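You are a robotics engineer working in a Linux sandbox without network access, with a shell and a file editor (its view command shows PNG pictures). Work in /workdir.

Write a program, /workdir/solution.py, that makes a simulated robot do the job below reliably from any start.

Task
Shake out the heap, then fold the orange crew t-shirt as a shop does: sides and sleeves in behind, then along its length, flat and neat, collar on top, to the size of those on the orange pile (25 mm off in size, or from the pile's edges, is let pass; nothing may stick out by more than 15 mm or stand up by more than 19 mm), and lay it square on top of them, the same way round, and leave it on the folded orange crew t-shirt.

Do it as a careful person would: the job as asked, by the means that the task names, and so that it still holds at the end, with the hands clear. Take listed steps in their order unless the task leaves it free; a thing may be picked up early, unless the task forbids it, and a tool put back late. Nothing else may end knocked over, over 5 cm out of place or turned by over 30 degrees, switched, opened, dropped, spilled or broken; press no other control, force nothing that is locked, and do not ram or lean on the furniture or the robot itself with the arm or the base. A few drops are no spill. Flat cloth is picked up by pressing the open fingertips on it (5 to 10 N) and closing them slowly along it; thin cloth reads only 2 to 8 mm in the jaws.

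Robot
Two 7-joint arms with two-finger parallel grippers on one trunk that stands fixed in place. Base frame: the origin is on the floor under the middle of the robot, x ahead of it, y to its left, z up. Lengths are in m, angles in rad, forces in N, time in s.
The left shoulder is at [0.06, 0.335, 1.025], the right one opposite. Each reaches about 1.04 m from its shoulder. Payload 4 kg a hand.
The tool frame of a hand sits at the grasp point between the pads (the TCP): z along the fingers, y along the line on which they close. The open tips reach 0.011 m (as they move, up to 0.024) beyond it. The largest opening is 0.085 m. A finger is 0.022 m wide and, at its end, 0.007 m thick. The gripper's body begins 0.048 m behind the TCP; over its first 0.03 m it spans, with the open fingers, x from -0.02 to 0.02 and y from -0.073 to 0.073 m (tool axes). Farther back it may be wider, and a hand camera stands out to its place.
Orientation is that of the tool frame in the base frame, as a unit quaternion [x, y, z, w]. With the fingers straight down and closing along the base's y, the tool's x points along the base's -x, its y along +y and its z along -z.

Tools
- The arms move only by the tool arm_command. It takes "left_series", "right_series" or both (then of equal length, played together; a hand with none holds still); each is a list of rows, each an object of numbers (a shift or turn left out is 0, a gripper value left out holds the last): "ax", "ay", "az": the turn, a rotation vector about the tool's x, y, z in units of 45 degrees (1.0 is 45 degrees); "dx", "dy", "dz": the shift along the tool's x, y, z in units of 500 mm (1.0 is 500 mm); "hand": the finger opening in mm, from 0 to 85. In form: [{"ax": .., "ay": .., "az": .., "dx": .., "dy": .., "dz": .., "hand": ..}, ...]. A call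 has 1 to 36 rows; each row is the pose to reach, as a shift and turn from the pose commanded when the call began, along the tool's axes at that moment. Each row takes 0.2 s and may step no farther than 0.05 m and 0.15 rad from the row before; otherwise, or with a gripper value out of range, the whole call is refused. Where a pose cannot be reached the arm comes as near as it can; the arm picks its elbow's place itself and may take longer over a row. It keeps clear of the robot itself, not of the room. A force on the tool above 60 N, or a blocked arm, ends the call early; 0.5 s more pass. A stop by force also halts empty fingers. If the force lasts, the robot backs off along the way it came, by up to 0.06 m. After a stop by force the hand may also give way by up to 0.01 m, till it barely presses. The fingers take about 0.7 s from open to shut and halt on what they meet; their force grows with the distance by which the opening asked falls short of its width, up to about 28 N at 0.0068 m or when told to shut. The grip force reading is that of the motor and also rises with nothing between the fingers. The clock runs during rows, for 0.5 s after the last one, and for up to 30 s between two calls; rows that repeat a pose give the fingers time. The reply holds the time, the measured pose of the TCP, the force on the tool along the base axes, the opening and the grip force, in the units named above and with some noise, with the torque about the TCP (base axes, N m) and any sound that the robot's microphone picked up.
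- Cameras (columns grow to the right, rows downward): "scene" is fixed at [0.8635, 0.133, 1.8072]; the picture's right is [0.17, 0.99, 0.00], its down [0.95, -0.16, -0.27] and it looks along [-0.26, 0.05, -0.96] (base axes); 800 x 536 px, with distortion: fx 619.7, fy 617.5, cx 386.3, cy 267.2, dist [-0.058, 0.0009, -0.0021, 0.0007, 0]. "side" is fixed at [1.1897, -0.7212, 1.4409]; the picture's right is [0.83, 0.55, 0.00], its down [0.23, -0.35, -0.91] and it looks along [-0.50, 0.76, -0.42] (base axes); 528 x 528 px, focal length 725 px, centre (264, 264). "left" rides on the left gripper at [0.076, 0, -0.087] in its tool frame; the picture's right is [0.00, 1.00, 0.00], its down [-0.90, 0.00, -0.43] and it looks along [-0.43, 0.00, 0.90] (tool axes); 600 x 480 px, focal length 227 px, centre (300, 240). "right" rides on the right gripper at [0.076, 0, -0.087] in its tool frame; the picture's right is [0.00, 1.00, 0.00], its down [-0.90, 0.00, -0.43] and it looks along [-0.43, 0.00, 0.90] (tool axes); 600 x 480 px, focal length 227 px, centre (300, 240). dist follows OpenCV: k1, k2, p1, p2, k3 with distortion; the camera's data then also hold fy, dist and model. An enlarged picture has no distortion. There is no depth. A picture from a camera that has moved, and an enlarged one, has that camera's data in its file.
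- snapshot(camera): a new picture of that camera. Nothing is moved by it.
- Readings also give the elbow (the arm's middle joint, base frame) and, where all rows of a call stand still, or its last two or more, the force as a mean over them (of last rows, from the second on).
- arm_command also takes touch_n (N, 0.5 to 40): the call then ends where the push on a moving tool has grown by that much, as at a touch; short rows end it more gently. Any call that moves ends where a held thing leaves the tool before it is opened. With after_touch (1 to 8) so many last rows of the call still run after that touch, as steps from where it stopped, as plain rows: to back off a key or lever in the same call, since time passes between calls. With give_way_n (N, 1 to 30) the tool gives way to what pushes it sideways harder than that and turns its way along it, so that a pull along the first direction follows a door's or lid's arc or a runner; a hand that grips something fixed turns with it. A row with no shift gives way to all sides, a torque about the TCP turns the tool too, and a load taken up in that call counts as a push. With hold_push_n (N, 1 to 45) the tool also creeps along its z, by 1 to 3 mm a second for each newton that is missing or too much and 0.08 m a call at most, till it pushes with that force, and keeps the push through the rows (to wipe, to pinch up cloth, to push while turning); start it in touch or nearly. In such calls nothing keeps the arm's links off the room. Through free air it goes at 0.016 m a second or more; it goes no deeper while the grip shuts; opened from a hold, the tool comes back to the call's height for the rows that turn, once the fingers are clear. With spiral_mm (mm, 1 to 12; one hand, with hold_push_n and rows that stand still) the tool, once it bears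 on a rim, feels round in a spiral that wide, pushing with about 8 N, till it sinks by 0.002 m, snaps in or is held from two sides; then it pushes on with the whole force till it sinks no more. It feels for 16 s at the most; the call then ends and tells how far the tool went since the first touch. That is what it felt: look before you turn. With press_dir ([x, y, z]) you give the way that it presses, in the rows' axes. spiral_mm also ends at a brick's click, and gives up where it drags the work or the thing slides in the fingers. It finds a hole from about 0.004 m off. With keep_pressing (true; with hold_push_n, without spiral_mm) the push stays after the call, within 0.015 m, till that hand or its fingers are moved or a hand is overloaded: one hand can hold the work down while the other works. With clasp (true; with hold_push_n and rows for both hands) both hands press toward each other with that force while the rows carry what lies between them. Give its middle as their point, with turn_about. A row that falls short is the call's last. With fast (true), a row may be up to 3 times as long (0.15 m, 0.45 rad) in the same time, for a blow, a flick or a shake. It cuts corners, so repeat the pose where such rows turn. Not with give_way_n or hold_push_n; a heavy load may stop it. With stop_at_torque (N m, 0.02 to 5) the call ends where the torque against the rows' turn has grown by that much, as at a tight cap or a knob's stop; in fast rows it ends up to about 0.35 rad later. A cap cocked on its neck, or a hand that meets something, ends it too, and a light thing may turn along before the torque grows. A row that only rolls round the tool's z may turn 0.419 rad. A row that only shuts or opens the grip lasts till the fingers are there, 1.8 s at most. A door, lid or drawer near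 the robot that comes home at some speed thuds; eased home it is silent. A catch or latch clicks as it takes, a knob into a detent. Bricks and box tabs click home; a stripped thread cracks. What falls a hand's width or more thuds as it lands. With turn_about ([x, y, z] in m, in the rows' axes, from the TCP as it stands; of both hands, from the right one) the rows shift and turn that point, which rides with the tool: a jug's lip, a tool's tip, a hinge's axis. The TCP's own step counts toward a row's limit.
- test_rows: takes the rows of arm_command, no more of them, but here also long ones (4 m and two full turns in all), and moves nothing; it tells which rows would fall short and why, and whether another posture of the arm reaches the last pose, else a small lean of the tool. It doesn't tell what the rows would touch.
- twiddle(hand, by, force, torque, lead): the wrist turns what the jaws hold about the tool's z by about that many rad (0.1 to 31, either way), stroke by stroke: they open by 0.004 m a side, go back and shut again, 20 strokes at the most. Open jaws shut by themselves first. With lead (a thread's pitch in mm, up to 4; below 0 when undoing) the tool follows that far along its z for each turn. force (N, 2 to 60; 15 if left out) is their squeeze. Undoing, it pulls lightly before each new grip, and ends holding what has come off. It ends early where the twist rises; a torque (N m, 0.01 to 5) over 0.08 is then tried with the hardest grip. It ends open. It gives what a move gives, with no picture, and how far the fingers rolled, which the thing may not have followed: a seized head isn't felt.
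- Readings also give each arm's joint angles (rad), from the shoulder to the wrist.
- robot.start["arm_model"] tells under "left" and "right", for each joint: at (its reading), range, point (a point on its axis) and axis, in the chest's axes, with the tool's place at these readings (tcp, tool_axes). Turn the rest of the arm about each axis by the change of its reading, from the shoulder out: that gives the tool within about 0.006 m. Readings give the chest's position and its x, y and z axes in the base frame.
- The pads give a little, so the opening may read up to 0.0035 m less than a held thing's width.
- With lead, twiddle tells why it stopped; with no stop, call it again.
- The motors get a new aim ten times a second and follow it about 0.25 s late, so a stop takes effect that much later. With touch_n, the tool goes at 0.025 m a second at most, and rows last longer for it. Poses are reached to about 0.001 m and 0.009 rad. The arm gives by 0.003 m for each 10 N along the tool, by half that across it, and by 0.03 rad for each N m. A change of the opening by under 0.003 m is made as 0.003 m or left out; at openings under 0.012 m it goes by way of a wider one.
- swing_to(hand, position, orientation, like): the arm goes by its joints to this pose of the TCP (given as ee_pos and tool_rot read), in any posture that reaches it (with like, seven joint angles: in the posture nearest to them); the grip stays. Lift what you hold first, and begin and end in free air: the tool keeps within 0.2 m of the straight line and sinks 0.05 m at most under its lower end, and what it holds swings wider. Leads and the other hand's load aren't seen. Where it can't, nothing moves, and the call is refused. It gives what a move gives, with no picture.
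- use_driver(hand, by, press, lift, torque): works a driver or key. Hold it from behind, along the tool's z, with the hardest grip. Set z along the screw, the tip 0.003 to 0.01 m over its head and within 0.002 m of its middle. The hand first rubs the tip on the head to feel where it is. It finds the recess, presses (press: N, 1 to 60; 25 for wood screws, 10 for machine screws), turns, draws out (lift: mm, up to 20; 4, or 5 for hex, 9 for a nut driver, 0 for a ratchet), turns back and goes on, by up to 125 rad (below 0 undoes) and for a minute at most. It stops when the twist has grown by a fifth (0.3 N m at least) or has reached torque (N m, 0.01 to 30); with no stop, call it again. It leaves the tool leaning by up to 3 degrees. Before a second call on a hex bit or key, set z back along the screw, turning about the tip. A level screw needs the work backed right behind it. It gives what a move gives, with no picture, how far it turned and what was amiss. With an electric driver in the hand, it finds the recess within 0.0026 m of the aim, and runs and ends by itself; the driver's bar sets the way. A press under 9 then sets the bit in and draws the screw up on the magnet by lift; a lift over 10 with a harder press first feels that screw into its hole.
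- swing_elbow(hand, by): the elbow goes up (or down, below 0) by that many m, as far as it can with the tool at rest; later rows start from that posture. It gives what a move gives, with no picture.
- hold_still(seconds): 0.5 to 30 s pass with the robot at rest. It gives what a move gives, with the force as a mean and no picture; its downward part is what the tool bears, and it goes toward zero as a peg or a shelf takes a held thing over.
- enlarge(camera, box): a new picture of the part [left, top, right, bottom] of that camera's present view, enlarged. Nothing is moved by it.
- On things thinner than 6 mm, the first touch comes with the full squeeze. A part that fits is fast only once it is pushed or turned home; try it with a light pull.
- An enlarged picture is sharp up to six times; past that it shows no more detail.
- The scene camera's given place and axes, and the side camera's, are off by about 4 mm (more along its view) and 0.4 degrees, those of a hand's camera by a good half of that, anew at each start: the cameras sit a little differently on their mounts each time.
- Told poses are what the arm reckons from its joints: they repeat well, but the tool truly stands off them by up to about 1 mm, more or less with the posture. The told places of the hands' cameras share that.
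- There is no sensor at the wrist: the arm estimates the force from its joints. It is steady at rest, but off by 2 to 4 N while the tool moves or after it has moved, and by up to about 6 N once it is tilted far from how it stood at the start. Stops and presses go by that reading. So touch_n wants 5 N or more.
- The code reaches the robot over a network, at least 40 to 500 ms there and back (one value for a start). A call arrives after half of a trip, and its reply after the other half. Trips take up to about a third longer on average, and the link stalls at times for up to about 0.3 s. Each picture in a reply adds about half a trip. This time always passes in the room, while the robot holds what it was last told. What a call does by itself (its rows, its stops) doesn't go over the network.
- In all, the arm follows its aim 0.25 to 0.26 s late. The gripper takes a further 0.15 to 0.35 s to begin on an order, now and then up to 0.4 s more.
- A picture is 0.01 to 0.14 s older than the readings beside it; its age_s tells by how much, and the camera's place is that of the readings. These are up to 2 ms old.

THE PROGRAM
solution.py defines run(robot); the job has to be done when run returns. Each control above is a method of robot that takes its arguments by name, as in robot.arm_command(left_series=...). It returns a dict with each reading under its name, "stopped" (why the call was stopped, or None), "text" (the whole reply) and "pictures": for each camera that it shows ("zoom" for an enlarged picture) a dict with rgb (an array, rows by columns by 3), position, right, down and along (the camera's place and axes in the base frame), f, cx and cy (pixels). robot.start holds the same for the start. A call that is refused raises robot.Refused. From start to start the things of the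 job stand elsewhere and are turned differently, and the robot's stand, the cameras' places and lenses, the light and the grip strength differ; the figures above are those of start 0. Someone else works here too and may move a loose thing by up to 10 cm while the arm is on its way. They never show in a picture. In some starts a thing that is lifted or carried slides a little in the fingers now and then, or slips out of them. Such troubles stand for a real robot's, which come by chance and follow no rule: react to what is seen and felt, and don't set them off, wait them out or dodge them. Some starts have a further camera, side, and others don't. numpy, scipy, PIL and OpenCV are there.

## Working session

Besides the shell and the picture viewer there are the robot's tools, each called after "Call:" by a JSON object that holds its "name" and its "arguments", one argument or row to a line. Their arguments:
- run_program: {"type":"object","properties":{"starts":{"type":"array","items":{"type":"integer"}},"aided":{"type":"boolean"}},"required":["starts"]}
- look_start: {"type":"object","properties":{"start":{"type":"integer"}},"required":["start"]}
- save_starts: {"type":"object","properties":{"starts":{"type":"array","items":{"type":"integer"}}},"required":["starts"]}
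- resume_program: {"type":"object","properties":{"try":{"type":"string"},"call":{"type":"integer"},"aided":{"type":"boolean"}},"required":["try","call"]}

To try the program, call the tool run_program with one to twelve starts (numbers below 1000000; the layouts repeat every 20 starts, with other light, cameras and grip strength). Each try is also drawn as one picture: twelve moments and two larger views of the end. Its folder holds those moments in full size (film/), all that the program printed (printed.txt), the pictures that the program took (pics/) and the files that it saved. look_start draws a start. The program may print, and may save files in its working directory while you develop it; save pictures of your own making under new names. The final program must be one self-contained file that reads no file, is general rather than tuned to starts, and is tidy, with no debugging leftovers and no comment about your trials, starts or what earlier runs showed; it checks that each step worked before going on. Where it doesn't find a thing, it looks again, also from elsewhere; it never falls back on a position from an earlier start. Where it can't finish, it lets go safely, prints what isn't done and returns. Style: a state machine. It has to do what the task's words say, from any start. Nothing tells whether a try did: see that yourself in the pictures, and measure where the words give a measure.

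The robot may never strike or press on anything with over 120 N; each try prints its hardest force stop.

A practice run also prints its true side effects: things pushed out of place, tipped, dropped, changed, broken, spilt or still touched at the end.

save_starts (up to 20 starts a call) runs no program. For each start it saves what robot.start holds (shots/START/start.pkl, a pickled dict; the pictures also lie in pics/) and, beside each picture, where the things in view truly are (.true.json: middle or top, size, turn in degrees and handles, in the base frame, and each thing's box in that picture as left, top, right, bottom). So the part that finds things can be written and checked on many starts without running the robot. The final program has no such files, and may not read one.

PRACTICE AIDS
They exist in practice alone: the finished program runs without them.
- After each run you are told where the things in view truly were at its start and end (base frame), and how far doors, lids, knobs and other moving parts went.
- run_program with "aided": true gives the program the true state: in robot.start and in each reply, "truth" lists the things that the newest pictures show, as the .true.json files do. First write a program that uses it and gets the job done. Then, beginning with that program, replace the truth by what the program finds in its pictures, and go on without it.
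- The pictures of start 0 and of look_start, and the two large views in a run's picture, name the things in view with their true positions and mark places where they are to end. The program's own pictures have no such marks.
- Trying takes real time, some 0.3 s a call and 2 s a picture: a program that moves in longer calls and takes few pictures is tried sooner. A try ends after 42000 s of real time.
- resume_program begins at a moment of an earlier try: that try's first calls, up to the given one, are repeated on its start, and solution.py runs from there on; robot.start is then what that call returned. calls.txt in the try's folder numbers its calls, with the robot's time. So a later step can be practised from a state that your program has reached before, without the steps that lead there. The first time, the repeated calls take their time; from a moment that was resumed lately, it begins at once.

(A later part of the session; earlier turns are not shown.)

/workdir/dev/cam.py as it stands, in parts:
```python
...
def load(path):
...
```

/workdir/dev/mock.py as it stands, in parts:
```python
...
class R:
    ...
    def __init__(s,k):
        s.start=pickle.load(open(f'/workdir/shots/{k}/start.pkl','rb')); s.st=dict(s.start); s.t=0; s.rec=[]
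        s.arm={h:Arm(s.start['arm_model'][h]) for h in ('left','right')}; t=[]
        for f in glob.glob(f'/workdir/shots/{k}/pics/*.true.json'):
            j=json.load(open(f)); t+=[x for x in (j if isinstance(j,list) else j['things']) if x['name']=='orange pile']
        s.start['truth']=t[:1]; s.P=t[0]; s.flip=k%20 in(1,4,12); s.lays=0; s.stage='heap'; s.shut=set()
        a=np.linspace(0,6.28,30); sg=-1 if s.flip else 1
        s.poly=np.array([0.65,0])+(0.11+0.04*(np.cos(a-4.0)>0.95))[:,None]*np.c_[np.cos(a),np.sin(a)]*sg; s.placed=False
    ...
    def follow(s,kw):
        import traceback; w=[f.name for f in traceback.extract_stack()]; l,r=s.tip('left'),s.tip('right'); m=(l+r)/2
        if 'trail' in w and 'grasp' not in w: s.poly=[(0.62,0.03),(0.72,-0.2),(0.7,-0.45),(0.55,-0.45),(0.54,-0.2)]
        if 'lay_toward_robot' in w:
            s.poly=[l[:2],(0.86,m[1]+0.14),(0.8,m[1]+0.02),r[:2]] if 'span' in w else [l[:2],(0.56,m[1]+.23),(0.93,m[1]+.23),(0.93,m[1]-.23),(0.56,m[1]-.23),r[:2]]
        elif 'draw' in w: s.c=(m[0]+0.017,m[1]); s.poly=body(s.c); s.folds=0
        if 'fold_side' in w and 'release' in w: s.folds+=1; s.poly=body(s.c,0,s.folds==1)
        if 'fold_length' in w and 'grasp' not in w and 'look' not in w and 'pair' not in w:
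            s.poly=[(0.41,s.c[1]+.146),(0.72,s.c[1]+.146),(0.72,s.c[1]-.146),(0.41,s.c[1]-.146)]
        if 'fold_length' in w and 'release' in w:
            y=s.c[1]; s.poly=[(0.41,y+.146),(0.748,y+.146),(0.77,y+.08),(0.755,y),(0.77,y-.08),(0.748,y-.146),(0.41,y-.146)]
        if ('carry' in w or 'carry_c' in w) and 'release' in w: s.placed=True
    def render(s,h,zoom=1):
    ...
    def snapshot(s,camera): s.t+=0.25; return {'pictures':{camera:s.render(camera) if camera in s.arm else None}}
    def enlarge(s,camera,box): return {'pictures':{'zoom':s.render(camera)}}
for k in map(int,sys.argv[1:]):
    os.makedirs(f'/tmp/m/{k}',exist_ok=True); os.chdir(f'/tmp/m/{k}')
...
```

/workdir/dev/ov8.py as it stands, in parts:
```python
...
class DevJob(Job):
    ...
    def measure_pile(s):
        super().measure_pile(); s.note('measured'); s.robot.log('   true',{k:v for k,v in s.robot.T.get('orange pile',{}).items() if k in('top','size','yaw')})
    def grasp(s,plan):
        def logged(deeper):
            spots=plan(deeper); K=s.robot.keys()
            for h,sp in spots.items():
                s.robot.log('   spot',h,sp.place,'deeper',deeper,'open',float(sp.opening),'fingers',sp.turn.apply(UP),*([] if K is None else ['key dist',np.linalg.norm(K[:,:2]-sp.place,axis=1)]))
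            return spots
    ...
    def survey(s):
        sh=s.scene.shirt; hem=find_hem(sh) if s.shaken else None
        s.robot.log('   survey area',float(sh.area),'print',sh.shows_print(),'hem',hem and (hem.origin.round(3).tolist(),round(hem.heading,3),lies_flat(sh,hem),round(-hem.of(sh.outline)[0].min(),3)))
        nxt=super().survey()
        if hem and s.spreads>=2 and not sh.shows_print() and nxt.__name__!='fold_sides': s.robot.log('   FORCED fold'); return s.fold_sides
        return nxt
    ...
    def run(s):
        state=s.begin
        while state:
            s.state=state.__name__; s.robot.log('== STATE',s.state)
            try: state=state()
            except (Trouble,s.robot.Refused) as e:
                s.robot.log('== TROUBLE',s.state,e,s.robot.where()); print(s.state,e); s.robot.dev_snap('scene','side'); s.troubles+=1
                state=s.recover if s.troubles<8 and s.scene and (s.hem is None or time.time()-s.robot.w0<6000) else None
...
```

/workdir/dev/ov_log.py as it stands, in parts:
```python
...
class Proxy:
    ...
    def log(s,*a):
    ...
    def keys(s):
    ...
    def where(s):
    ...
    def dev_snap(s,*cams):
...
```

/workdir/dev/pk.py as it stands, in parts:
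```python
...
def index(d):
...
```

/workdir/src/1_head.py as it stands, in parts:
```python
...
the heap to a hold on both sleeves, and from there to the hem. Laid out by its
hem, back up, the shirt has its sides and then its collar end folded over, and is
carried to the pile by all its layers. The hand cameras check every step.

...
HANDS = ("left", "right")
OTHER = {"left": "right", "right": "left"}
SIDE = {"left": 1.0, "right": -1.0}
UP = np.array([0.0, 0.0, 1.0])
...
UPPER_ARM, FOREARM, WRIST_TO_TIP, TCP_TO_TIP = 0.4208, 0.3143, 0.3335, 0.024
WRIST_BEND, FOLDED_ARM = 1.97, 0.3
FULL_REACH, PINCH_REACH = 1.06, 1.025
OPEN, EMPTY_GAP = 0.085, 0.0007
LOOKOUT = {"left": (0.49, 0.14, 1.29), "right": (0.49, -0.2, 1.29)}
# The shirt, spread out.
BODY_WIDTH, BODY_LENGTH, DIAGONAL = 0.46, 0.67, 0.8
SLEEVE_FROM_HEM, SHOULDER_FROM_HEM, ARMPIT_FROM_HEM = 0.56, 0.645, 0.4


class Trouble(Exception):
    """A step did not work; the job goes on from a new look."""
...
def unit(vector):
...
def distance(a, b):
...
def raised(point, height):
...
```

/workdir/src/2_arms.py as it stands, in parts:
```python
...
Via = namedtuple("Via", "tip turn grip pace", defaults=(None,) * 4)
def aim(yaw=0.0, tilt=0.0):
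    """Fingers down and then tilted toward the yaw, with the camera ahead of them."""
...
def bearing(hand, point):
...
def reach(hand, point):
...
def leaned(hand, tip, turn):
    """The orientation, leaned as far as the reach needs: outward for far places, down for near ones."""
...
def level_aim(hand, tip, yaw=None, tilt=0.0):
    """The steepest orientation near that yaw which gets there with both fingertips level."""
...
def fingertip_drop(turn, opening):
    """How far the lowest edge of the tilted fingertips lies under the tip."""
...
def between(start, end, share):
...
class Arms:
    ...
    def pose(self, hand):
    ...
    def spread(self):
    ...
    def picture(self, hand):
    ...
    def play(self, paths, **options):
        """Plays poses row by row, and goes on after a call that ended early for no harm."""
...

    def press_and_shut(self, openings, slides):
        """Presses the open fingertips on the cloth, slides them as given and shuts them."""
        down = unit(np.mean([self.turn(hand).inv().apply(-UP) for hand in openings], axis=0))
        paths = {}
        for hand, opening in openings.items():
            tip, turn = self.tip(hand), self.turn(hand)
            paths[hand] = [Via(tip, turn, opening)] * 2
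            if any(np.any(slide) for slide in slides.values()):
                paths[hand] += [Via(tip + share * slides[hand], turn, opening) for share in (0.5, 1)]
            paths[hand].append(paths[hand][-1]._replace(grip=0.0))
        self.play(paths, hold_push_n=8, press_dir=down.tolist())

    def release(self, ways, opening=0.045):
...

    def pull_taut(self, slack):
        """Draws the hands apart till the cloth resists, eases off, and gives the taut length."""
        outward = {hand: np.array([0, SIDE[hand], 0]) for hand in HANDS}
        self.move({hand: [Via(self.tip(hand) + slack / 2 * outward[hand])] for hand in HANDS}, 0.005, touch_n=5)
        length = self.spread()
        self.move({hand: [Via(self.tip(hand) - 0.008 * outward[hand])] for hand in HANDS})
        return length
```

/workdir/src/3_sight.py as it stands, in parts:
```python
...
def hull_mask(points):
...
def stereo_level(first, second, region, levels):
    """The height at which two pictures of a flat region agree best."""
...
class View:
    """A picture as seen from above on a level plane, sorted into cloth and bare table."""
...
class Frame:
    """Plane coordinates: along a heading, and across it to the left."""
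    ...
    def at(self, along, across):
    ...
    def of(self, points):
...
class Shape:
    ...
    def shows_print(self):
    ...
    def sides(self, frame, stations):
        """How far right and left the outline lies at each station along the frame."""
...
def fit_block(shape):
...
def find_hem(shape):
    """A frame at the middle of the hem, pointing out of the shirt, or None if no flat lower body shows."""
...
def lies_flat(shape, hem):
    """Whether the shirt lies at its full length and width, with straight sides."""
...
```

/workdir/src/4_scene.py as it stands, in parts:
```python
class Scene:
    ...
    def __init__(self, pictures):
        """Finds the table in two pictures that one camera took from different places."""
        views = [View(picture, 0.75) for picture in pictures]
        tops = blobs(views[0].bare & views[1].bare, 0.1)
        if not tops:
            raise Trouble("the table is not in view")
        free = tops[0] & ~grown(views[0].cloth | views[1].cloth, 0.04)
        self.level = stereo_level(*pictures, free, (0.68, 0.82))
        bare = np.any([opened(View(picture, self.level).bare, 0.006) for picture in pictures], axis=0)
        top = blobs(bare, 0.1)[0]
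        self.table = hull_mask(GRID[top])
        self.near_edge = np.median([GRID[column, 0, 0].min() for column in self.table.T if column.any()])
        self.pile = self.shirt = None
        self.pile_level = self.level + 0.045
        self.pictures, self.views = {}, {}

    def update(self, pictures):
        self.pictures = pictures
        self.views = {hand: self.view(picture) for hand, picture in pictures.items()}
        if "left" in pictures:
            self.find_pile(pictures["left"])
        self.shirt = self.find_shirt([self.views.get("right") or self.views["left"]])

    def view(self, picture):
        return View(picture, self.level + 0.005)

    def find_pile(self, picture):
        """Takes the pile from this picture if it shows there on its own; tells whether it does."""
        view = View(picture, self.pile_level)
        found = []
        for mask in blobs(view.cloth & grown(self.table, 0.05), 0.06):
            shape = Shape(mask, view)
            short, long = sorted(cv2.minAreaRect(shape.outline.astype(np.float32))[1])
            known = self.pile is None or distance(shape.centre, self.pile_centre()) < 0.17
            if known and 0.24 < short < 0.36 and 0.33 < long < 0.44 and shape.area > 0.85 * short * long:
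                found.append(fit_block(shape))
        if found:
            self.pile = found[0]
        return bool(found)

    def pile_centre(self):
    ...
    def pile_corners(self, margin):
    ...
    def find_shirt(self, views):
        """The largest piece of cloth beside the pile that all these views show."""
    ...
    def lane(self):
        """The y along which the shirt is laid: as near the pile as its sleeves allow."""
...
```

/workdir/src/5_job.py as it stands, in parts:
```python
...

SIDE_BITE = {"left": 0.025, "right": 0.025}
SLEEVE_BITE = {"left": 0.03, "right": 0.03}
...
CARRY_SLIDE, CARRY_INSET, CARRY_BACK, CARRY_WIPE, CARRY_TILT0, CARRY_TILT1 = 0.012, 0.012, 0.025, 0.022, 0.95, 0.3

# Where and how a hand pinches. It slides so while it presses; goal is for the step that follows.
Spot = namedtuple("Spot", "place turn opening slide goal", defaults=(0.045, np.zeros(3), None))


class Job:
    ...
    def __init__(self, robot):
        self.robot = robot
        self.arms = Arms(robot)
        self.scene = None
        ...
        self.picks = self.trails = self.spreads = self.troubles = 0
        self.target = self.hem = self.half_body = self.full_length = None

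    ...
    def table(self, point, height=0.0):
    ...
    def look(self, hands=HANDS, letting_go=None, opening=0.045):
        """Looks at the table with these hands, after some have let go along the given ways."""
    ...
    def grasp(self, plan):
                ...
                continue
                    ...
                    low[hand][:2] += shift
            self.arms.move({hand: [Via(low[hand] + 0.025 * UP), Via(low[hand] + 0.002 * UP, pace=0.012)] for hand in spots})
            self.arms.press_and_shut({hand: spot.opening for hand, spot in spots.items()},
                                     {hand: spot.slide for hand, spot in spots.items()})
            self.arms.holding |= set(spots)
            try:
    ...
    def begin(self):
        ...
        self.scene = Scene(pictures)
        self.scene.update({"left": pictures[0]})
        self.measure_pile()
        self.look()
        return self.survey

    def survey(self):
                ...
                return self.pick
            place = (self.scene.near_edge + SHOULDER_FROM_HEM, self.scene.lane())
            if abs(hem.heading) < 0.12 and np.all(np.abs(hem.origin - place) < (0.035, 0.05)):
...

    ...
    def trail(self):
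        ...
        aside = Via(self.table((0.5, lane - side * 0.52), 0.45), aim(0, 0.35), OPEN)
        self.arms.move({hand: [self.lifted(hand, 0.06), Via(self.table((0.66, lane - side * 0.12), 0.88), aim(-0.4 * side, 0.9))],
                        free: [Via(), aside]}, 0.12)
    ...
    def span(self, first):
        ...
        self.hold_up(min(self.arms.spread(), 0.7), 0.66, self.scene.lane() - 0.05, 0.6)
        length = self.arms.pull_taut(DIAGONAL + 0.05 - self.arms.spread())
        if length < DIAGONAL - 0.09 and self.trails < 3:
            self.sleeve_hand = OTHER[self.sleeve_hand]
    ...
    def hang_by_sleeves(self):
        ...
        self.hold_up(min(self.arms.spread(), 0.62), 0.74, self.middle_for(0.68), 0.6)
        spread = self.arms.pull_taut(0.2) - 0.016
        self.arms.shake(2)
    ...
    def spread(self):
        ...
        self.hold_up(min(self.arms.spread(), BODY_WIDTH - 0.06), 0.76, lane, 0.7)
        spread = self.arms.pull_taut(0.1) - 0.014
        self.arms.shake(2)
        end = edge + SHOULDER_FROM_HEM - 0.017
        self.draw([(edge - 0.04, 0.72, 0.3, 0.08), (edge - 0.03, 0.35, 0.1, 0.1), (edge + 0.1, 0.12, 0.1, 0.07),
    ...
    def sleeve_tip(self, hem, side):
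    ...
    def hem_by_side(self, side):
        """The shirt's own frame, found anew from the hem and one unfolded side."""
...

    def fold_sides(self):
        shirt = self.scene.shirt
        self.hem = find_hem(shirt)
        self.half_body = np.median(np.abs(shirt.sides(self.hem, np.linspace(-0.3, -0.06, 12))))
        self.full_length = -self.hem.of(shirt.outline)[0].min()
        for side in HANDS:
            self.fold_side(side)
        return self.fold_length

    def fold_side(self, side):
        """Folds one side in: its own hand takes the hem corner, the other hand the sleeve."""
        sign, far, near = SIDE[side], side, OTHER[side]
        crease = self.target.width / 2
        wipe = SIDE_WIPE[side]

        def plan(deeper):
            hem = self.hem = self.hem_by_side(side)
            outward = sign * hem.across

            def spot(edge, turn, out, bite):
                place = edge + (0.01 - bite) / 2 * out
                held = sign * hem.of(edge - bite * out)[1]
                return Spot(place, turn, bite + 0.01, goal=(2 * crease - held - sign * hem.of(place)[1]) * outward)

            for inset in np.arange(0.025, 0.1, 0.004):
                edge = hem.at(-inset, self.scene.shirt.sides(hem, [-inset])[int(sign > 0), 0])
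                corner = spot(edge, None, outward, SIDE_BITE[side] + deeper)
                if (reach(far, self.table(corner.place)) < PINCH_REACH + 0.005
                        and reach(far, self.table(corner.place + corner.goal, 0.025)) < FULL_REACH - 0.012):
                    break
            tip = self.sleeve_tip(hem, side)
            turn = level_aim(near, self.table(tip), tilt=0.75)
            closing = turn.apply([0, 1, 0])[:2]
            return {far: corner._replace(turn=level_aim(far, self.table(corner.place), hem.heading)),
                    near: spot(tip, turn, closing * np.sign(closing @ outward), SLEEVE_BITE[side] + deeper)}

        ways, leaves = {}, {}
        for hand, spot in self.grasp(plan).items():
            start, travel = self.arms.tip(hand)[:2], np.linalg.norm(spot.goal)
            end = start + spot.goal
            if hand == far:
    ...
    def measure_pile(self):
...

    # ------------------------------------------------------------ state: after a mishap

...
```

View /workdir/view/a.png

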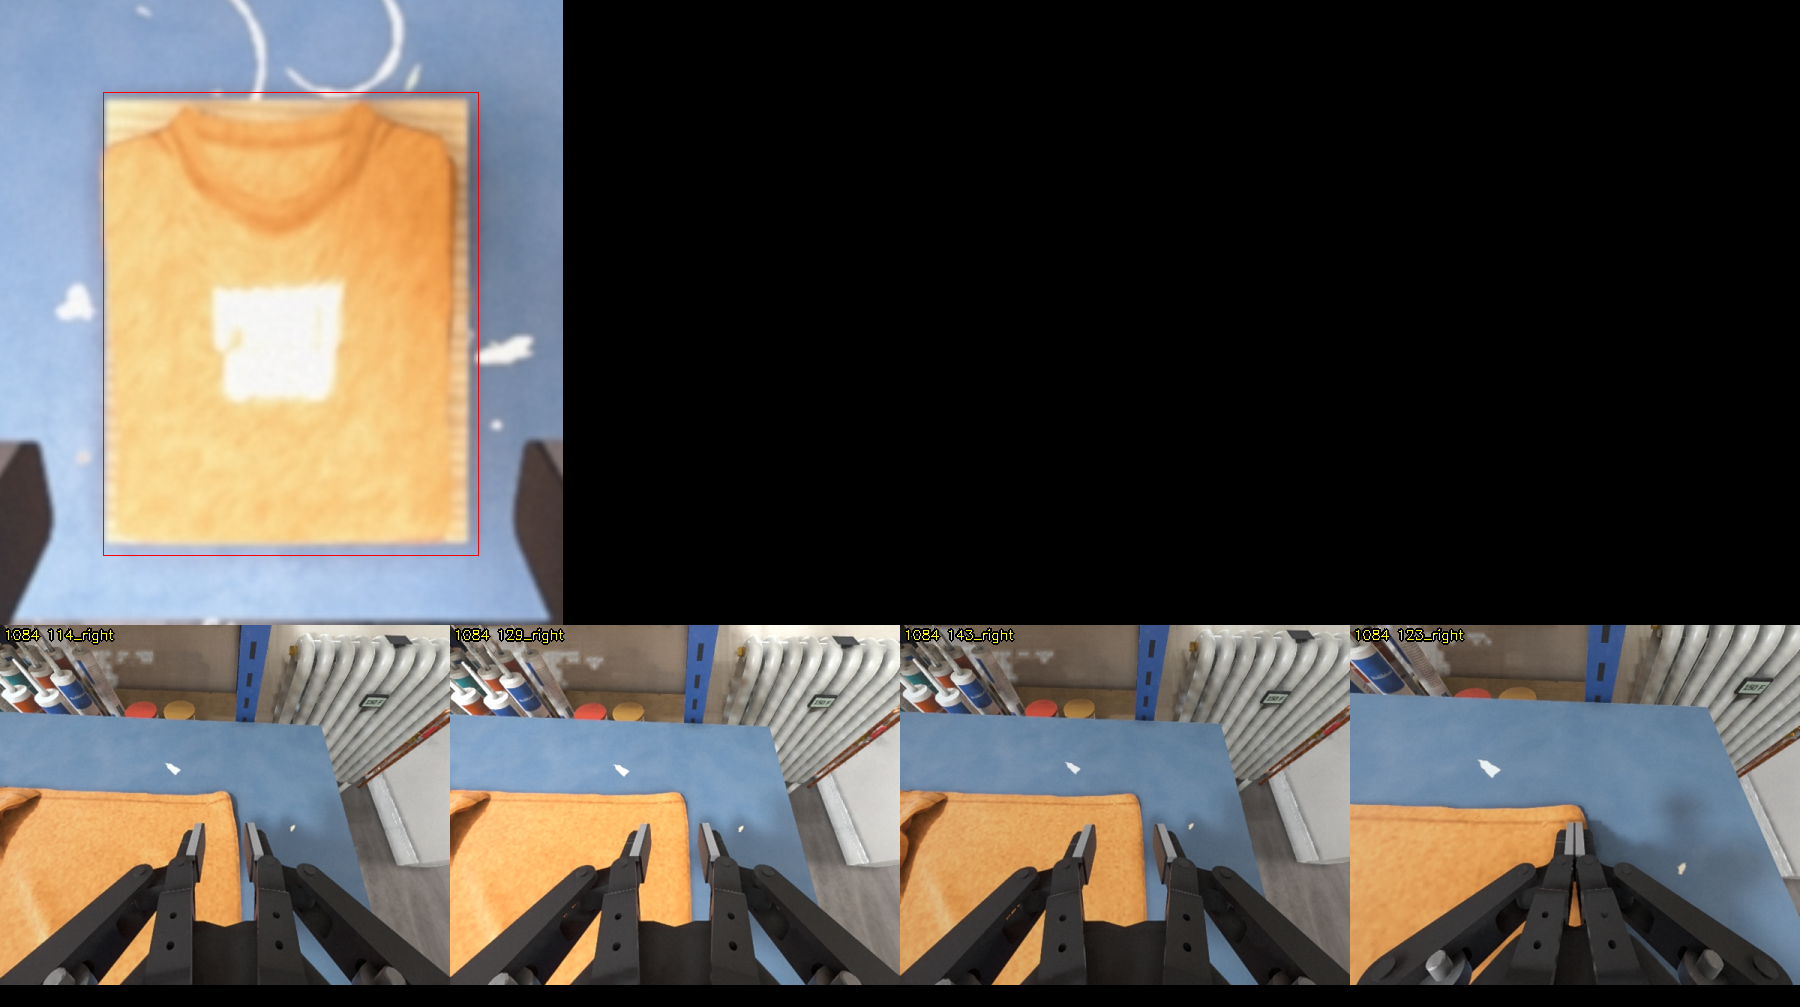

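```bash
cd /workdir; for d in runs/010_*; do echo "${d: -4} $(grep -h '^VAR' $d/log.txt | sed 's/), (0\.0[0-9]*, \(-1\|0\)[^,]*, 0[.0-9]*, 0[.0-9]*, [.0-9]*), (.[AC].*//' | cut -c1-70)"; grep -h 'after side' $d/log.txt | cut -c14-; done; python3 - <<'EOF'
import json
print({k:v for k,v in json.load(open('/workdir/runs/010_start1238/pics/192_zoom.json')).items()})
import cv2; print(cv2.imread('/workdir/runs/010_start1238/pics/192_zoom.png').shape, cv2.imread('/workdir/runs/010_start1238/pics/107_zoom.png').shape)
EOF
```

```text
1000 VAR ((0.02, 0.025, 0.013, 0), (0.028, 0.035, 0.013, 0
 left widths [0.371, 0.382, 0.368, 0.356, 0.354, 0.354, 0.355, 0.344]
 right widths [0.228, 0.232, 0.234, 0.234, 0.224, 0.21, 0.196, 0.18]
1021 VAR ((0.02, 0.025, 0, 0), (0.028, 0.035, 0, 0
 left widths [0.37, 0.406, 0.382, 0.364, 0.366, 0.368, 0.372, 0.372]
 right widths [0.236, 0.238, 0.24, 0.246, 0.254, 0.258, 0.262, 0.27]
1042 VAR ((0.02, 0.025, 0.008, 0), (0.028, 0.035, 0.008, 0
 left widths [0.356, 0.392, 0.408, 0.364, 0.364, 0.366, 0.372, 0.37]
 right widths [0.234, 0.238, 0.25, 0.26, 0.266, 0.27, 0.276, 0.282]
1063 VAR ((0.025, 0.03, 0.018, 0), (0.025, 0.03, 0.013, 0.9
1084 VAR ((0.025, 0.03, 0.013, 0.9), (0.02, 0.025, 0.013, 0
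 left widths [0.345, 0.405, 0.395, 0.365, 0.373, 0.373, 0.375, 0.373]
 right widths [0.247, 0.251, 0.253, 0.258, 0.263, 0.265, 0.263, 0.263]
1105 VAR ((0.028, 0.035, 0.008, 0), (0.02, 0.025, 0.008, 0
 left widths [0.364, 0.378, 0.358, 0.352, 0.354, 0.364, 0.372, 0.378]
 right widths [0.212, 0.222, 0.232, 0.24, 0.25, 0.258, 0.266, 0.27]
1128 VAR ((0.016, 0.02, 0.013, 0), (0.025, 0.03, 0.018, 0
 left widths [0.382, 0.41, 0.386, 0.368, 0.366, 0.37, 0.376, 0.378]
 right widths [0.234, 0.238, 0.244, 0.25, 0.256, 0.264, 0.272, 0.276]
1149 VAR ((0.028, 0.035, 0.013, 0), (0.016, 0.02, 0, 0
 left widths [0.369, 0.382, 0.38, 0.352, 0.355, 0.36, 0.368, 0.369]
 right widths [0.226, 0.228, 0.234, 0.24, 0.242, 0.246, 0.252, 0.256]
1172 VAR ((0.025, 0.03, 0.008, 0.9), (0.025, 0.03, 0.013, 0
 left widths [0.372, 0.406, 0.396, 0.37, 0.372, 0.376, 0.384, 0.374]
 right widths [0.238, 0.234, 0.238, 0.25, 0.254, 0.258, 0.266, 0.268]
1195 VAR ((0.025, 0.03, 0.013, 0), (0.025, 0.03, 0.008, 0.9
 left widths [0.372, 0.406, 0.374, 0.362, 0.366, 0.366, 0.368, 0.366]
 right widths [0.252, 0.248, 0.252, 0.256, 0.262, 0.264, 0.268, 0.264]
1216 VAR ((0.02, 0.025, 0.018, 0), (0.02, 0.025, 0.018, 0
1238 VAR ((0.025, 0.03, 0, 0.9), (0.025, 0.03, 0.013, 0
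 left widths [0.366, 0.402, 0.366, 0.362, 0.368, 0.37, 0.376, 0.374]
 right widths [0.237, 0.227, 0.219, 0.231, 0.237, 0.235, 0.243, 0.243]
{'position': [0.6431, 0.3529, 1.1957], 'right': [-0.0025, -1.0, -0.0035], 'down': [-0.9998, 0.0025, 0.0212], 'along': [-0.0212, 0.0035, -0.9998], 'f': 425.3, 'cx': 300.0, 'cy': 240.0, 'age_s': 0.1}
(480, 600, 3) (480, 600, 3)
```

```bash
cd /workdir; mkdir -p dev/old; cp -r src dev/old/src_b8; python3 - <<'EOF'
import re
def sub(path,a,b):
    s=open(path).read(); assert a in s,(path,a); open(path,'w').write(s.replace(a,b))
H='/workdir/src/1_head.py'; A='/workdir/src/2_arms.py'; S='/workdir/src/4_scene.py'
sub(H,'''hem, back up, the shirt has its sides and then its collar end folded over, and is
carried to the pile by all its layers. The hand cameras check every step.''','''hem, back up, the shirt has its sides and then its hem end folded over. Lifted by
that fold, it turns collar side up as it is laid on the pile. The hand cameras
check every step.''')
sub(H,'FULL_REACH, PINCH_REACH = 1.06, 1.025','FULL_REACH, PINCH_REACH = 1.06, 1.032')
sub(H,'''BODY_WIDTH, BODY_LENGTH, DIAGONAL = 0.46, 0.67, 0.8
SLEEVE_FROM_HEM, SHOULDER_FROM_HEM, ARMPIT_FROM_HEM = 0.56, 0.645, 0.4
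''','''BODY_WIDTH, BODY_LENGTH, SLEEVE_SPAN, DIAGONAL = 0.46, 0.675, 0.68, 0.78
SLEEVE_FROM_HEM, ARMPIT_FROM_HEM = 0.56, 0.4

# The folds. A crease takes up cloth, so the hands stop short of the mirrored place.
HEM_FROM_EDGE = 0.63
SIDE_ALLOWANCE = {"hem": 0.007, "sleeve": 0.022}
LENGTH_ALLOWANCE = 0.055
''')
sub(A,'''    def press_and_shut(self, openings, slides):
        """Presses the open fingertips on the cloth, slides them as given and shuts them."""
        down = unit(np.mean([self.turn(hand).inv().apply(-UP) for hand in openings], axis=0))
        paths = {}
        for hand, opening in openings.items():
            tip, turn = self.tip(hand), self.turn(hand)
            paths[hand] = [Via(tip, turn, opening)] * 2
            if any(np.any(slide) for slide in slides.values()):
                paths[hand] += [Via(tip + share * slides[hand], turn, opening) for share in (0.5, 1)]
            paths[hand].append(paths[hand][-1]._replace(grip=0.0))
        self.play(paths, hold_push_n=8, press_dir=down.tolist())
''','''    def press_and_shut(self, openings, rows):
        """Presses the open fingertips on the cloth for so many rows, and shuts them along it."""
        down = unit(np.mean([self.turn(hand).inv().apply(-UP) for hand in openings], axis=0))
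        self.play({hand: [self.pose(hand)._replace(grip=grip) for grip in [opening] * rows + [0.0]]
                   for hand, opening in openings.items()}, hold_push_n=8, press_dir=down.tolist())
''')
sub(A,'''    def pull_taut(self, slack):
        """Draws the hands apart till the cloth resists, eases off, and gives the taut length."""
        outward = {hand: np.array([0, SIDE[hand], 0]) for hand in HANDS}
        self.move({hand: [Via(self.tip(hand) + slack / 2 * outward[hand])] for hand in HANDS}, 0.005, touch_n=5)
        length = self.spread()
        self.move({hand: [Via(self.tip(hand) - 0.008 * outward[hand])] for hand in HANDS})
        return length
''','''    def pull_taut(self, expected):
        """Draws the hands apart till the cloth resists, eases off, and gives the taut length."""
        def apart(by):
            return {hand: [Via(self.tip(hand) + (0, SIDE[hand] * by / 2, 0))] for hand in HANDS}

        for force in (5.5, 8):
            self.move(apart(expected + 0.05 - self.spread()), 0.005, touch_n=force)
            length = self.spread()
            self.move(apart(-0.016))
            if length > 0.93 * expected:
                break
        return length
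''')
sub(S,'''        """Finds the table in two pictures that one camera took from different places."""''','''        """Finds the table and the pile in two pictures that one camera took from different places."""''')
sub(S,'''        self.pile = self.shirt = None
        self.pile_level = self.level + 0.045
        self.pictures, self.views = {}, {}

    def update(self, pictures):
        self.pictures = pictures
        self.views''','''        self.pile = self.shirt = None
        self.views, self.touches = {}, []
        self.pile_height = 0.04
        if not any(map(self.find_pile, pictures)):
            raise Trouble("the pile is not in view")
        levels = self.level + 0.01, self.level + 0.15
        self.pile_height = stereo_level(*pictures, hull_mask(self.pile_corners(-0.06)), levels) - self.level
        self.find_pile(pictures[1])

    @property
    def pile_level(self):
        return self.level + self.pile_height

    def felt(self, level):
        """Takes the table's height from the fingers, once they have pressed on it."""
        self.touches.append(level)
        self.level = float(np.percentile(self.touches, 30))

    def update(self, pictures):
        self.views''')
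sub(S,'view = View(picture, self.pile_level)','view = View(picture, self.pile_level - 0.006)')
J='/workdir/src/5_job.py'; s=open(J).read()
s=s[:s.index('SIDE_BITE =')]+s[s.index('# Where and how a hand pinches'):]
s=s[:s.index('    def fold_sides(self):')]+'''    def fold_sides(self):
        shirt = self.scene.shirt
        self.hem = find_hem(shirt)
        self.half_body = np.median(np.abs(shirt.sides(self.hem, np.linspace(-0.3, -0.06, 12))))
        for side in HANDS:
            self.fold_side(side, side == HANDS[-1])
        return self.fold_length

    def fold_side(self, side, second):
        """Folds one side in: its own hand takes the hem corner, the other hand the sleeve."""
        sign, far, near = SIDE[side], side, OTHER[side]

        def plan(deeper):
            shirt = self.scene.shirt
            hem = self.hem = self.hem_by_side(side)
            outward = sign * hem.across

            def spot(part, station, edge, out, bite):
                crease = self.width / 2
                if second:
                    first = sign * shirt.sides(hem, station + np.array([-0.03, 0, 0.03]))[int(sign < 0)].mean()
                    crease += np.clip(first + crease, -0.012, 0.012)
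                place, opening = straddle(edge, out, bite + deeper)
                held = sign * hem.of(edge - (bite + deeper) * out)[1]
                travel = held + sign * hem.of(place)[1] - 2 * (crease + SIDE_ALLOWANCE[part])
                return Spot(place, None, opening, -travel * outward)

            for inset in np.arange(0.025, 0.1, 0.004):
                edge = hem.at(-inset, shirt.sides(hem, [-inset])[int(sign > 0), 0])
                corner = spot("hem", -0.08, edge, outward, 0.023)
                if (reach(far, self.table(corner.place)) < PINCH_REACH - 0.005
                        and reach(far, self.table(corner.place + corner.goal, 0.025)) < FULL_REACH - 0.012):
                    break
            tip = self.sleeve_tip(hem, side)
            turn = level_aim(near, self.table(tip), tilt=0.75)
            closing = turn.apply([0, 1, 0])[:2]
            sleeve = spot("sleeve", -SLEEVE_FROM_HEM + 0.02, tip, closing * np.sign(closing @ outward), 0.028)
            return {far: corner._replace(turn=level_aim(far, self.table(corner.place), hem.heading)),
                    near: sleeve._replace(turn=turn)}

        ways, leaves = {}, {}
        for hand, spot in self.grasp(plan).items():
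            start = self.arms.tip(hand)[:2]
            end, arc = start + spot.goal, min(0.36 * np.linalg.norm(spot.goal) + 0.015, 0.075)
            turn = leaned(hand, self.table(end, 0.02), spot.turn) if hand == far else aim(0.6 * bearing(hand, end), 0.42)
            ways[hand] = [Via(self.table(start + 0.3 * spot.goal, arc)),
                          Via(self.table(start + 0.7 * spot.goal, arc), between(spot.turn, turn, 0.5)),
                          Via(self.table(end, fingertip_drop(turn, 0.03) + (0.013 if hand == far else 0.019)), turn)]
            leaves[hand] = [Via(), Via(self.table(end, 0.09) - (0.02, 0, 0))]
        self.arms.move(ways, 0.04)
        self.look(HANDS, leaves, 0.03)

    def fold_length(self):
        """Folds the hem end over toward the robot, and leaves the collar end as long as the pile."""
        def plan(deeper):
            shirt = self.scene.shirt
            strip = fit_block(shirt).frame
            hem = Frame(strip.at(np.median(shirt.ends(strip, np.linspace(-0.1, 0.1, 9))[1]), 0), strip.heading)
            for inset in np.arange(0.02, 0.1, 0.004):
                right, left = shirt.sides(hem, [-max(inset, 0.035)])[:, 0]
                bites = {hand: straddle(hem.at(-inset, edge), SIDE[hand] * hem.across, 0.028 + deeper)
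                         for hand, edge in zip(HANDS, (left, right))}
                if all(reach(hand, self.table(place)) < PINCH_REACH for hand, (place, _) in bites.items()):
                    break
            travel = 2 * (BODY_LENGTH - self.length - inset) - LENGTH_ALLOWANCE
            return {hand: Spot(place, level_aim(hand, self.table(place), hem.heading), opening, -travel * hem.along)
                    for hand, (place, opening) in bites.items()}

        ways, leaves = {}, {}
        for hand, spot in self.grasp(plan).items():
            start = self.arms.tip(hand)[:2]
            end, turn = start + spot.goal, aim(0, 0.6)
            ways[hand] = [Via(self.table(start + 0.5 * spot.goal, ARC * np.linalg.norm(spot.goal))),
                          Via(self.table(end, 0.042), turn)]
            leaves[hand] = [Via(), Via(self.table(end, 0.11) - (0.03, 0, 0))]
        self.arms.move(ways, 0.04)
        self.look(HANDS, leaves, 0.036)
        return self.carry

    # ------------------------------------------------------------ states: onto the pile

    def over_pile(self, aside=0.0):
        """An enlarged picture from above the pile."""
        turn = aim(0, 0.13)
        camera = raised(self.scene.pile_centre() + (0, aside), self.scene.pile_level + 0.5)
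        self.arms.move({"left": [Via(camera - turn.apply([0.076, 0, -0.087 - TCP_TO_TIP]), turn, OPEN), Via()]}, 0.13)
        return self.robot.enlarge(camera="left", box=[125, 5, 475, 285])["pictures"]["zoom"]

    def carry(self):
        """Lifts the shirt by its fold, lands its collar on the pile's far end and lays it toward the robot."""
        scene = self.scene
        if not scene.find_pile(self.over_pile()):
            raise Trouble("the pile is not in view")

        def plan(deeper):
            frame, length, _ = fit_block(scene.shirt)
            right, left = scene.shirt.sides(frame, length - np.array([0.03, 0.045, 0.06])).mean(axis=1)
            spots = {}
            for hand in HANDS:
                half = SIDE[hand] * ((left - right) / 2 - CARRY_INSET)
                across = (left + right) / 2 + half
                place = frame.at(scene.shirt.ends(frame, [across])[1, 0] - 0.014 - deeper, across)
                spots[hand] = Spot(place, level_aim(hand, self.table(place), frame.heading - np.pi / 2), 0.05, half)
            return spots

        spots = self.grasp(plan)
        clear = scene.pile_height + self.length + 0.04
        self.arms.move({hand: [Via(self.table(spot.place - (0.03, 0), 0.14)),
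                               Via(self.table(spot.place - (0.13, 0), clear), aim(-np.pi / 2, 0))]
                        for hand, spot in spots.items()}, 0.04)
        self.lay_on_pile({hand: spot.goal for hand, spot in spots.items()})
        return self.inspect

    def lay_on_pile(self, offsets):
        frame, top, length = self.scene.pile.frame, self.scene.pile_level, self.length

        def station(along, height, tilt, pace):
            while reach("right", raised(frame.at(along, offsets["right"]), top + height)) > FULL_REACH - 0.003:
                along -= 0.002
            turn = Rotation.from_rotvec(raised(-tilt * frame.across, 0)) * aim(frame.heading - np.pi / 2, 0)
            return {hand: Via(raised(frame.at(along, across), top + height), turn, None, pace)
                    for hand, across in offsets.items()}

        def through(*stations):
            self.arms.move({hand: [station(*figures)[hand] for figures in stations] for hand in HANDS})

        through((0.14, length + 0.04, 0.7, 0.045))
        through((length + BEYOND, length + 0.015, 1.35, 0.05), (length + BEYOND - 0.01, length - 0.035, 1.35, 0.05),
                (0.18 + BEYOND / 2, 0.15, 0.8, 0.04))
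        through((0.013, 0.018, 0, 0.03))
        self.arms.release({hand: [Via(self.arms.tip(hand) + (-0.01, 0, 0.09))] for hand in HANDS})

    def inspect(self):
        self.arms.move({"right": [Via(np.array(LOOKOUT["right"]), aim(0, 0.35), OPEN)],
                        "left": [Via(self.arms.tip("left") + (0, 0, 0.25), aim(0, 0.13), OPEN)]}, 0.12)
        self.over_pile(0.05)
        self.over_pile(-0.05)
        print("The shirt lies folded on the pile.")
        return None

'''+s[s.index('    # ------------------------------------------------------------ state: after a mishap'):]
open(J,'w').write(s)
sub(J,'''# Where and how a hand pinches. It slides so while it presses; goal is for the step that follows.
Spot = namedtuple("Spot", "place turn opening slide goal", defaults=(0.045, np.zeros(3), None))
''','''ARC, CARRY_INSET, BEYOND = 0.4, 0.03, 0.01

# Where and how a hand pinches; goal is for the step that follows.
Spot = namedtuple("Spot", "place turn opening goal", defaults=(0.045, None))


def straddle(edge, outward, bite):
    """The place and the opening that set one finger beside an edge and the other that far in."""
    return edge + (0.01 - bite) / 2 * outward, bite + 0.01
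''')
sub(J,'self.target = self.hem = self.half_body = self.full_length = None','self.length = self.width = self.hem = self.half_body = None')
sub(J,'''            self.arms.press_and_shut({hand: spot.opening for hand, spot in spots.items()},
                                     {hand: spot.slide for hand, spot in spots.items()})
''','''            self.arms.press_and_shut({hand: spot.opening for hand, spot in spots.items()}, 2 if self.scene.touches else 6)
            self.scene.felt(min(self.arms.tip(hand)[2] - fingertip_drop(self.arms.turn(hand), 0) for hand in spots) - 0.002)
''')
sub(J,'Via(low[hand] + 0.002 * UP, pace=0.012)','Via(low[hand] + 0.001 * UP, pace=0.012)')
sub(J,'''        self.scene.update({"left": pictures[0]})
        self.measure_pile()
''','''        self.length, self.width = self.scene.pile.length + 0.012, self.scene.pile.width + 0.007
''')
sub(J,'place = (self.scene.near_edge + SHOULDER_FROM_HEM, self.scene.lane())','place = (self.scene.near_edge + HEM_FROM_EDGE, self.scene.lane())')
sub(J,'end = edge + SHOULDER_FROM_HEM - 0.017','end = edge + HEM_FROM_EDGE - 0.02')
sub(J,'Via(self.table((0.66, lane - side * 0.12), 0.88)','Via(self.table((0.66, lane + 0.12), 0.88)')
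sub(J,'self.arms.pull_taut(DIAGONAL + 0.05 - self.arms.spread())','self.arms.pull_taut(DIAGONAL)')
sub(J,'if length < DIAGONAL - 0.09 and','if length < 0.9 * DIAGONAL and')
sub(J,'self.arms.pull_taut(0.2) - 0.016','self.arms.pull_taut(SLEEVE_SPAN) - 0.016')
sub(J,'self.arms.pull_taut(0.1) - 0.014','self.arms.pull_taut(BODY_WIDTH - 0.015) - 0.014')
EOF
cat > dev/ov9.py <<'EOF'

# ======================= dev overlay: batch 9 =======================
LAY={0:(0.72,0.431),1:(0.661,0.387),2:(0.708,0.397),3:(0.663,0.452),4:(0.713,0.45),5:(0.717,0.396),6:(0.65,0.444),7:(0.708,0.422),8:(0.673,0.426),9:(0.708,0.452),10:(0.639,0.456),11:(0.658,0.425),12:(0.711,0.407),13:(0.696,0.407),14:(0.715,0.419),15:(0.671,0.441),16:(0.707,0.412),17:(0.648,0.423),18:(0.637,0.4),19:(0.642,0.444)}
VAR={ # scheme, arc, sleeve allowance, carry inset, beyond
0:('B',.4,.022,.025,.01), 4:('B',.22,.022,.03,.01), 16:('B',.4,.014,.03,.01), 7:('B',.4,.006,.03,.01), 8:('B',.22,.014,.045,.01), 13:('B',.4,.022,.045,.01),
9:('B',.4,.014,.07,.02), 14:('B',.22,.022,.03,-.035), 15:('B',.4,.006,.055,.06), 2:('A',1.0,.014,.03,.01), 10:('A',.35,.014,.03,.02), 17:('A',.35,.022,.045,.01)}

class DevJob(Job):
    def note(s,tag):
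        sc=s.scene; R=s.robot
        R.log('==',tag,'level',sc.level,'edge',float(sc.near_edge),'lane',sc.lane(),'pile',sc.pile_centre(),round(np.degrees(sc.pile.frame.heading),1),float(sc.pile.length),float(sc.pile.width),'top',float(sc.pile_level),'want',float(s.length),float(s.width))
        R.log('   true',{k:v for k,v in R.T.get('orange pile',{}).items() if k in('top','size','yaw')})
    def begin(s):
        r=super().begin(); s.note('measured'); return r
    def grasp(s,plan):
        def logged(deeper):
            spots=plan(deeper); K=s.robot.keys()
            for h,sp in spots.items():
                s.robot.log('   spot',h,sp.place,'deeper',deeper,'open',float(sp.opening),'fingers',sp.turn.apply(UP),'goal',sp.goal if isinstance(sp.goal,(np.ndarray,float)) else '',*([] if K is None else ['key dist',np.linalg.norm(K[:,:2]-sp.place,axis=1)]))
            return spots
        r=super().grasp(logged); s.robot.log('   level',s.scene.level)
        if s.state in('fold_length','carry'): s.robot.dev_snap(*r)
        return r
    def survey(s):
        sh=s.scene.shirt; hem=find_hem(sh) if s.shaken else None
        s.robot.log('   survey area',float(sh.area),'print',sh.shows_print(),'hem',hem and (hem.origin.round(3).tolist(),round(float(hem.heading),3),bool(lies_flat(sh,hem)),round(float(-hem.of(sh.outline)[0].min()),3)))
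        return super().survey()
    def pair(s,hand,point,level):
        for dy in (-0.05,0.05):
            turn=aim(0,0.13); tip=raised(point,level+0.5)+(0,dy,0)-turn.apply([0.076,0,-0.087-TCP_TO_TIP])
            s.arms.move({hand:[Via(tip,turn,OPEN),Via()]},0.13); s.robot.enlarge(camera=hand,box=[125,5,475,285])
    def fold_side(s,side,second):
        super().fold_side(side,second); s.robot.enlarge(camera='right',box=[150,20,450,290])
        s.robot.log('   after side',side,'widths',np.diff(s.scene.shirt.sides(s.hem,np.linspace(-0.6,-0.03,8)),axis=0)[0])
    def fold_length(s):
        (super().fold_length if SCHEME=='B' else s.fold_length_a)(); b=fit_block(s.scene.shirt); s.robot.log('   packet',b.frame.origin,round(np.degrees(b.frame.heading),1),float(b.length),float(b.width))
        s.robot.dev_snap('side'); s.pair('right',b.frame.at(b.length/2,0),s.scene.level); s.arms.move({'right':[Via(np.array(LOOKOUT['right']),aim(0,0.35))]},0.13)
    def fold_length_a(self):
        strip=None; YAW=-np.pi/2
        def plan(deeper):
            nonlocal strip
            strip=fit_block(self.scene.shirt); frame,bite,spots=strip.frame,0.028+deeper,{}
            for hand in HANDS:
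                across=SIDE[hand]*(strip.width/2-0.04); edge=self.scene.shirt.ends(frame,[across])[0,0]
                on_table=self.scene.near_edge+0.006-frame.at(0,across)[0]; held=max(edge+bite,on_table+0.02)
                spots[hand]=Spot(frame.at(held-(bite+0.01)/2,across),aim(frame.heading+YAW,0.0),bite+0.01,(strip.length-held,across))
            return spots
        spots=self.grasp(plan); frame=strip.frame; under=0.294
        over=np.mean([spot.goal[0] for spot in spots.values()])-under; edge=self.scene.near_edge-frame.origin[0]
        def via(hand,along,height,turn=None): return Via(self.table(frame.at(along,spots[hand].goal[1]),height),turn)
        if ARC<0.9: self.arms.move({h:[via(h,edge-0.05,0.05),via(h,edge+0.1,0.12),via(h,edge+0.2,0.12)] for h in HANDS},0.04)
        else: self.arms.move({h:[via(h,edge-0.06,over-0.05),via(h,edge+0.14,over-0.02)] for h in HANDS},0.045)
        seen=self.scene.find_shirt([self.scene.view(self.arms.picture("right"))])
        hem=np.median(seen.ends(frame,np.linspace(-0.06,0.06,7))[1]) if ARC>0.9 else strip.length-0.05-(spots['left'].place[0]-self.scene.near_edge)
        ends={h:hem+sp.goal[0]-2*under for h,sp in spots.items()}
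        self.arms.move({h:[via(h,e-0.11,0.1,aim(frame.heading+YAW,0.0)),via(h,e,0.026)] for h,e in ends.items()},0.04)
        self.look(HANDS,{h:[via(h,e+0.03,0.13)] for h,e in ends.items()},0.03)
    def carry(s):
        if SCHEME=='B': return super().carry()
        scene=s.scene; scene.find_pile(s.over_pile())
        def plan(deeper):
            frame,length,_=fit_block(scene.shirt); right,left=scene.shirt.sides(frame,[0.03,0.045,0.06]).mean(axis=1); spots={}
            for hand in HANDS:
                half=SIDE[hand]*((left-right)/2-CARRY_INSET); across=(left+right)/2+half
                spots[hand]=Spot(frame.at(scene.shirt.ends(frame,[across])[0,0]+0.014+deeper,across),aim(frame.heading-np.pi/2,0),0.05,half)
            return spots
        spots=s.grasp(plan); clear=scene.pile_height+s.length+0.04
        s.arms.move({h:[Via(s.table(sp.place+(0.03,0),0.14)),Via(s.table(sp.place+(0.11,0),clear),aim(-np.pi/2,0))] for h,sp in spots.items()},0.04)
        s.lay_on_pile({h:sp.goal for h,sp in spots.items()}); return s.inspect
    def lay_on_pile(s,offsets):
        s.note('landing'); super().lay_on_pile(offsets)
    def inspect(s):
        super().inspect(); s.robot.dev_snap('side','scene'); s.robot.log('   FINAL',s.robot.shirt(),s.robot.T.get('orange pile'))
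    def run(s):
        state=s.begin
        while state:
            s.state=state.__name__; s.robot.log('== STATE',s.state)
            try:
                state=state()
                if s.state=='fold_length': state=s.carry
            except (Trouble,s.robot.Refused) as e:
                s.robot.log('== TROUBLE',s.state,e,s.robot.where()); print(s.state,e); s.robot.dev_snap('scene','side'); s.troubles+=1
                state=s.recover if s.troubles<8 and s.scene and (s.hem is None or time.time()-s.robot.w0<6000) else None
class DevArms(Arms):
    def release(s,ways,opening=0.045):
        if s.job.state in('fold_length','carry'): s.robot.dev_snap('side',*ways)
        super().release(ways,opening)
    def move(s,ways,*a,**k):
        super().move(ways,*a,**k)
        if s.holding and s.job.state=='carry' and s.tip('left')[2]>0.9: s.robot.dev_snap('side','scene')
def run(robot):
    global SCHEME,ARC,CARRY_INSET,BEYOND,HEM_FROM_EDGE,displacement
    R=Proxy(robot); p=R.T['orange pile']['top'][:2]; key=min(VAR,key=lambda k:distance(LAY[k],p))
    SCHEME,ARC,SIDE_ALLOWANCE['sleeve'],CARRY_INSET,BEYOND=VAR[key]; R.log('VAR',key,VAR[key])
    if SCHEME=='A': HEM_FROM_EDGE=0.648
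    real=displacement
    def displacement(*a):
        r=real(*a); R.log('   shift',r); return r
    job=DevJob(R); job.arms=DevArms(R); job.arms.job=job
    try: job.run()
    except Exception as e:
        R.armed=False; R.log(traceback.format_exc()); print('error',repr(e)); R.dev_snap('scene','side','left','right')
EOF
python3 - <<'EOF'
s=open('/workdir/dev/mock.py').read()
a=s.index("        if 'fold_length' in w and 'grasp' not in w"); b=s.index("        if ('carry' in w")
s=s[:a]+'''        if 'fold_length_a' in w and 'grasp' not in w and 'look' not in w and 'pair' not in w:
            s.poly=[(0.41,s.c[1]+.146),(0.85,s.c[1]+.146),(0.85,s.c[1]-.146),(0.41,s.c[1]-.146)]
        if 'fold_length' in w and 'release' in w:
            y=s.c[1]; s.poly=[(0.51,y+.146),(0.848,y+.146),(0.87,y+.08),(0.855,y),(0.87,y-.08),(0.848,y-.146),(0.51,y-.146)] if 'fold_length_a' in w else [(0.73,y+.146),(0.39,y+.146),(0.365,y+.08),(0.38,y),(0.365,y-.08),(0.39,y-.146),(0.73,y-.146)]
'''+s[b:]
s=s.replace("    def enlarge(s,camera,box): return {'pictures':{'zoom':s.render(camera)}}","""    def enlarge(s,camera,box):
        p=s.render(camera); p['rgb']=p['rgb'][box[1]:box[3],box[0]:box[2]].copy(); p['cx']-=box[0]; p['cy']-=box[1]; return {'pictures':{'zoom':p}}""")
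open('/workdir/dev/mock.py','w').write(s)
EOF
dev/build.sh dev/ov_log.py dev/ov9.py; time python3 dev/mock.py 0 4 16 7 8 13 9 14 15 2 10 17
```

```text
The shirt lies folded on the pile.
0 208 s; shortfalls 0 near 2 swings 4
The shirt lies folded on the pile.
4 208 s; shortfalls 0 near 8 swings 4
The shirt lies folded on the pile.
16 208 s; shortfalls 0 near 1 swings 4
The shirt lies folded on the pile.
7 209 s; shortfalls 0 near 1 swings 4
The shirt lies folded on the pile.
8 209 s; shortfalls 0 near 10 swings 4
The shirt lies folded on the pile.
13 208 s; shortfalls 0 near 9 swings 4
The shirt lies folded on the pile.
9 209 s; shortfalls 0 near 12 swings 4
The shirt lies folded on the pile.
14 208 s; shortfalls 0 near 8 swings 4
The shirt lies folded on the pile.
15 210 s; shortfalls 0 near 11 swings 4
The shirt lies folded on the pile.
2 196 s; shortfalls 0 near 13 swings 2
The shirt lies folded on the pile.
10 204 s; shortfalls 0 near 13 swings 3
The shirt lies folded on the pile.
17 204 s; shortfalls 0 near 20 swings 3
real	3m32.770s
user	3m11.986s
sys	0m18.921s
```

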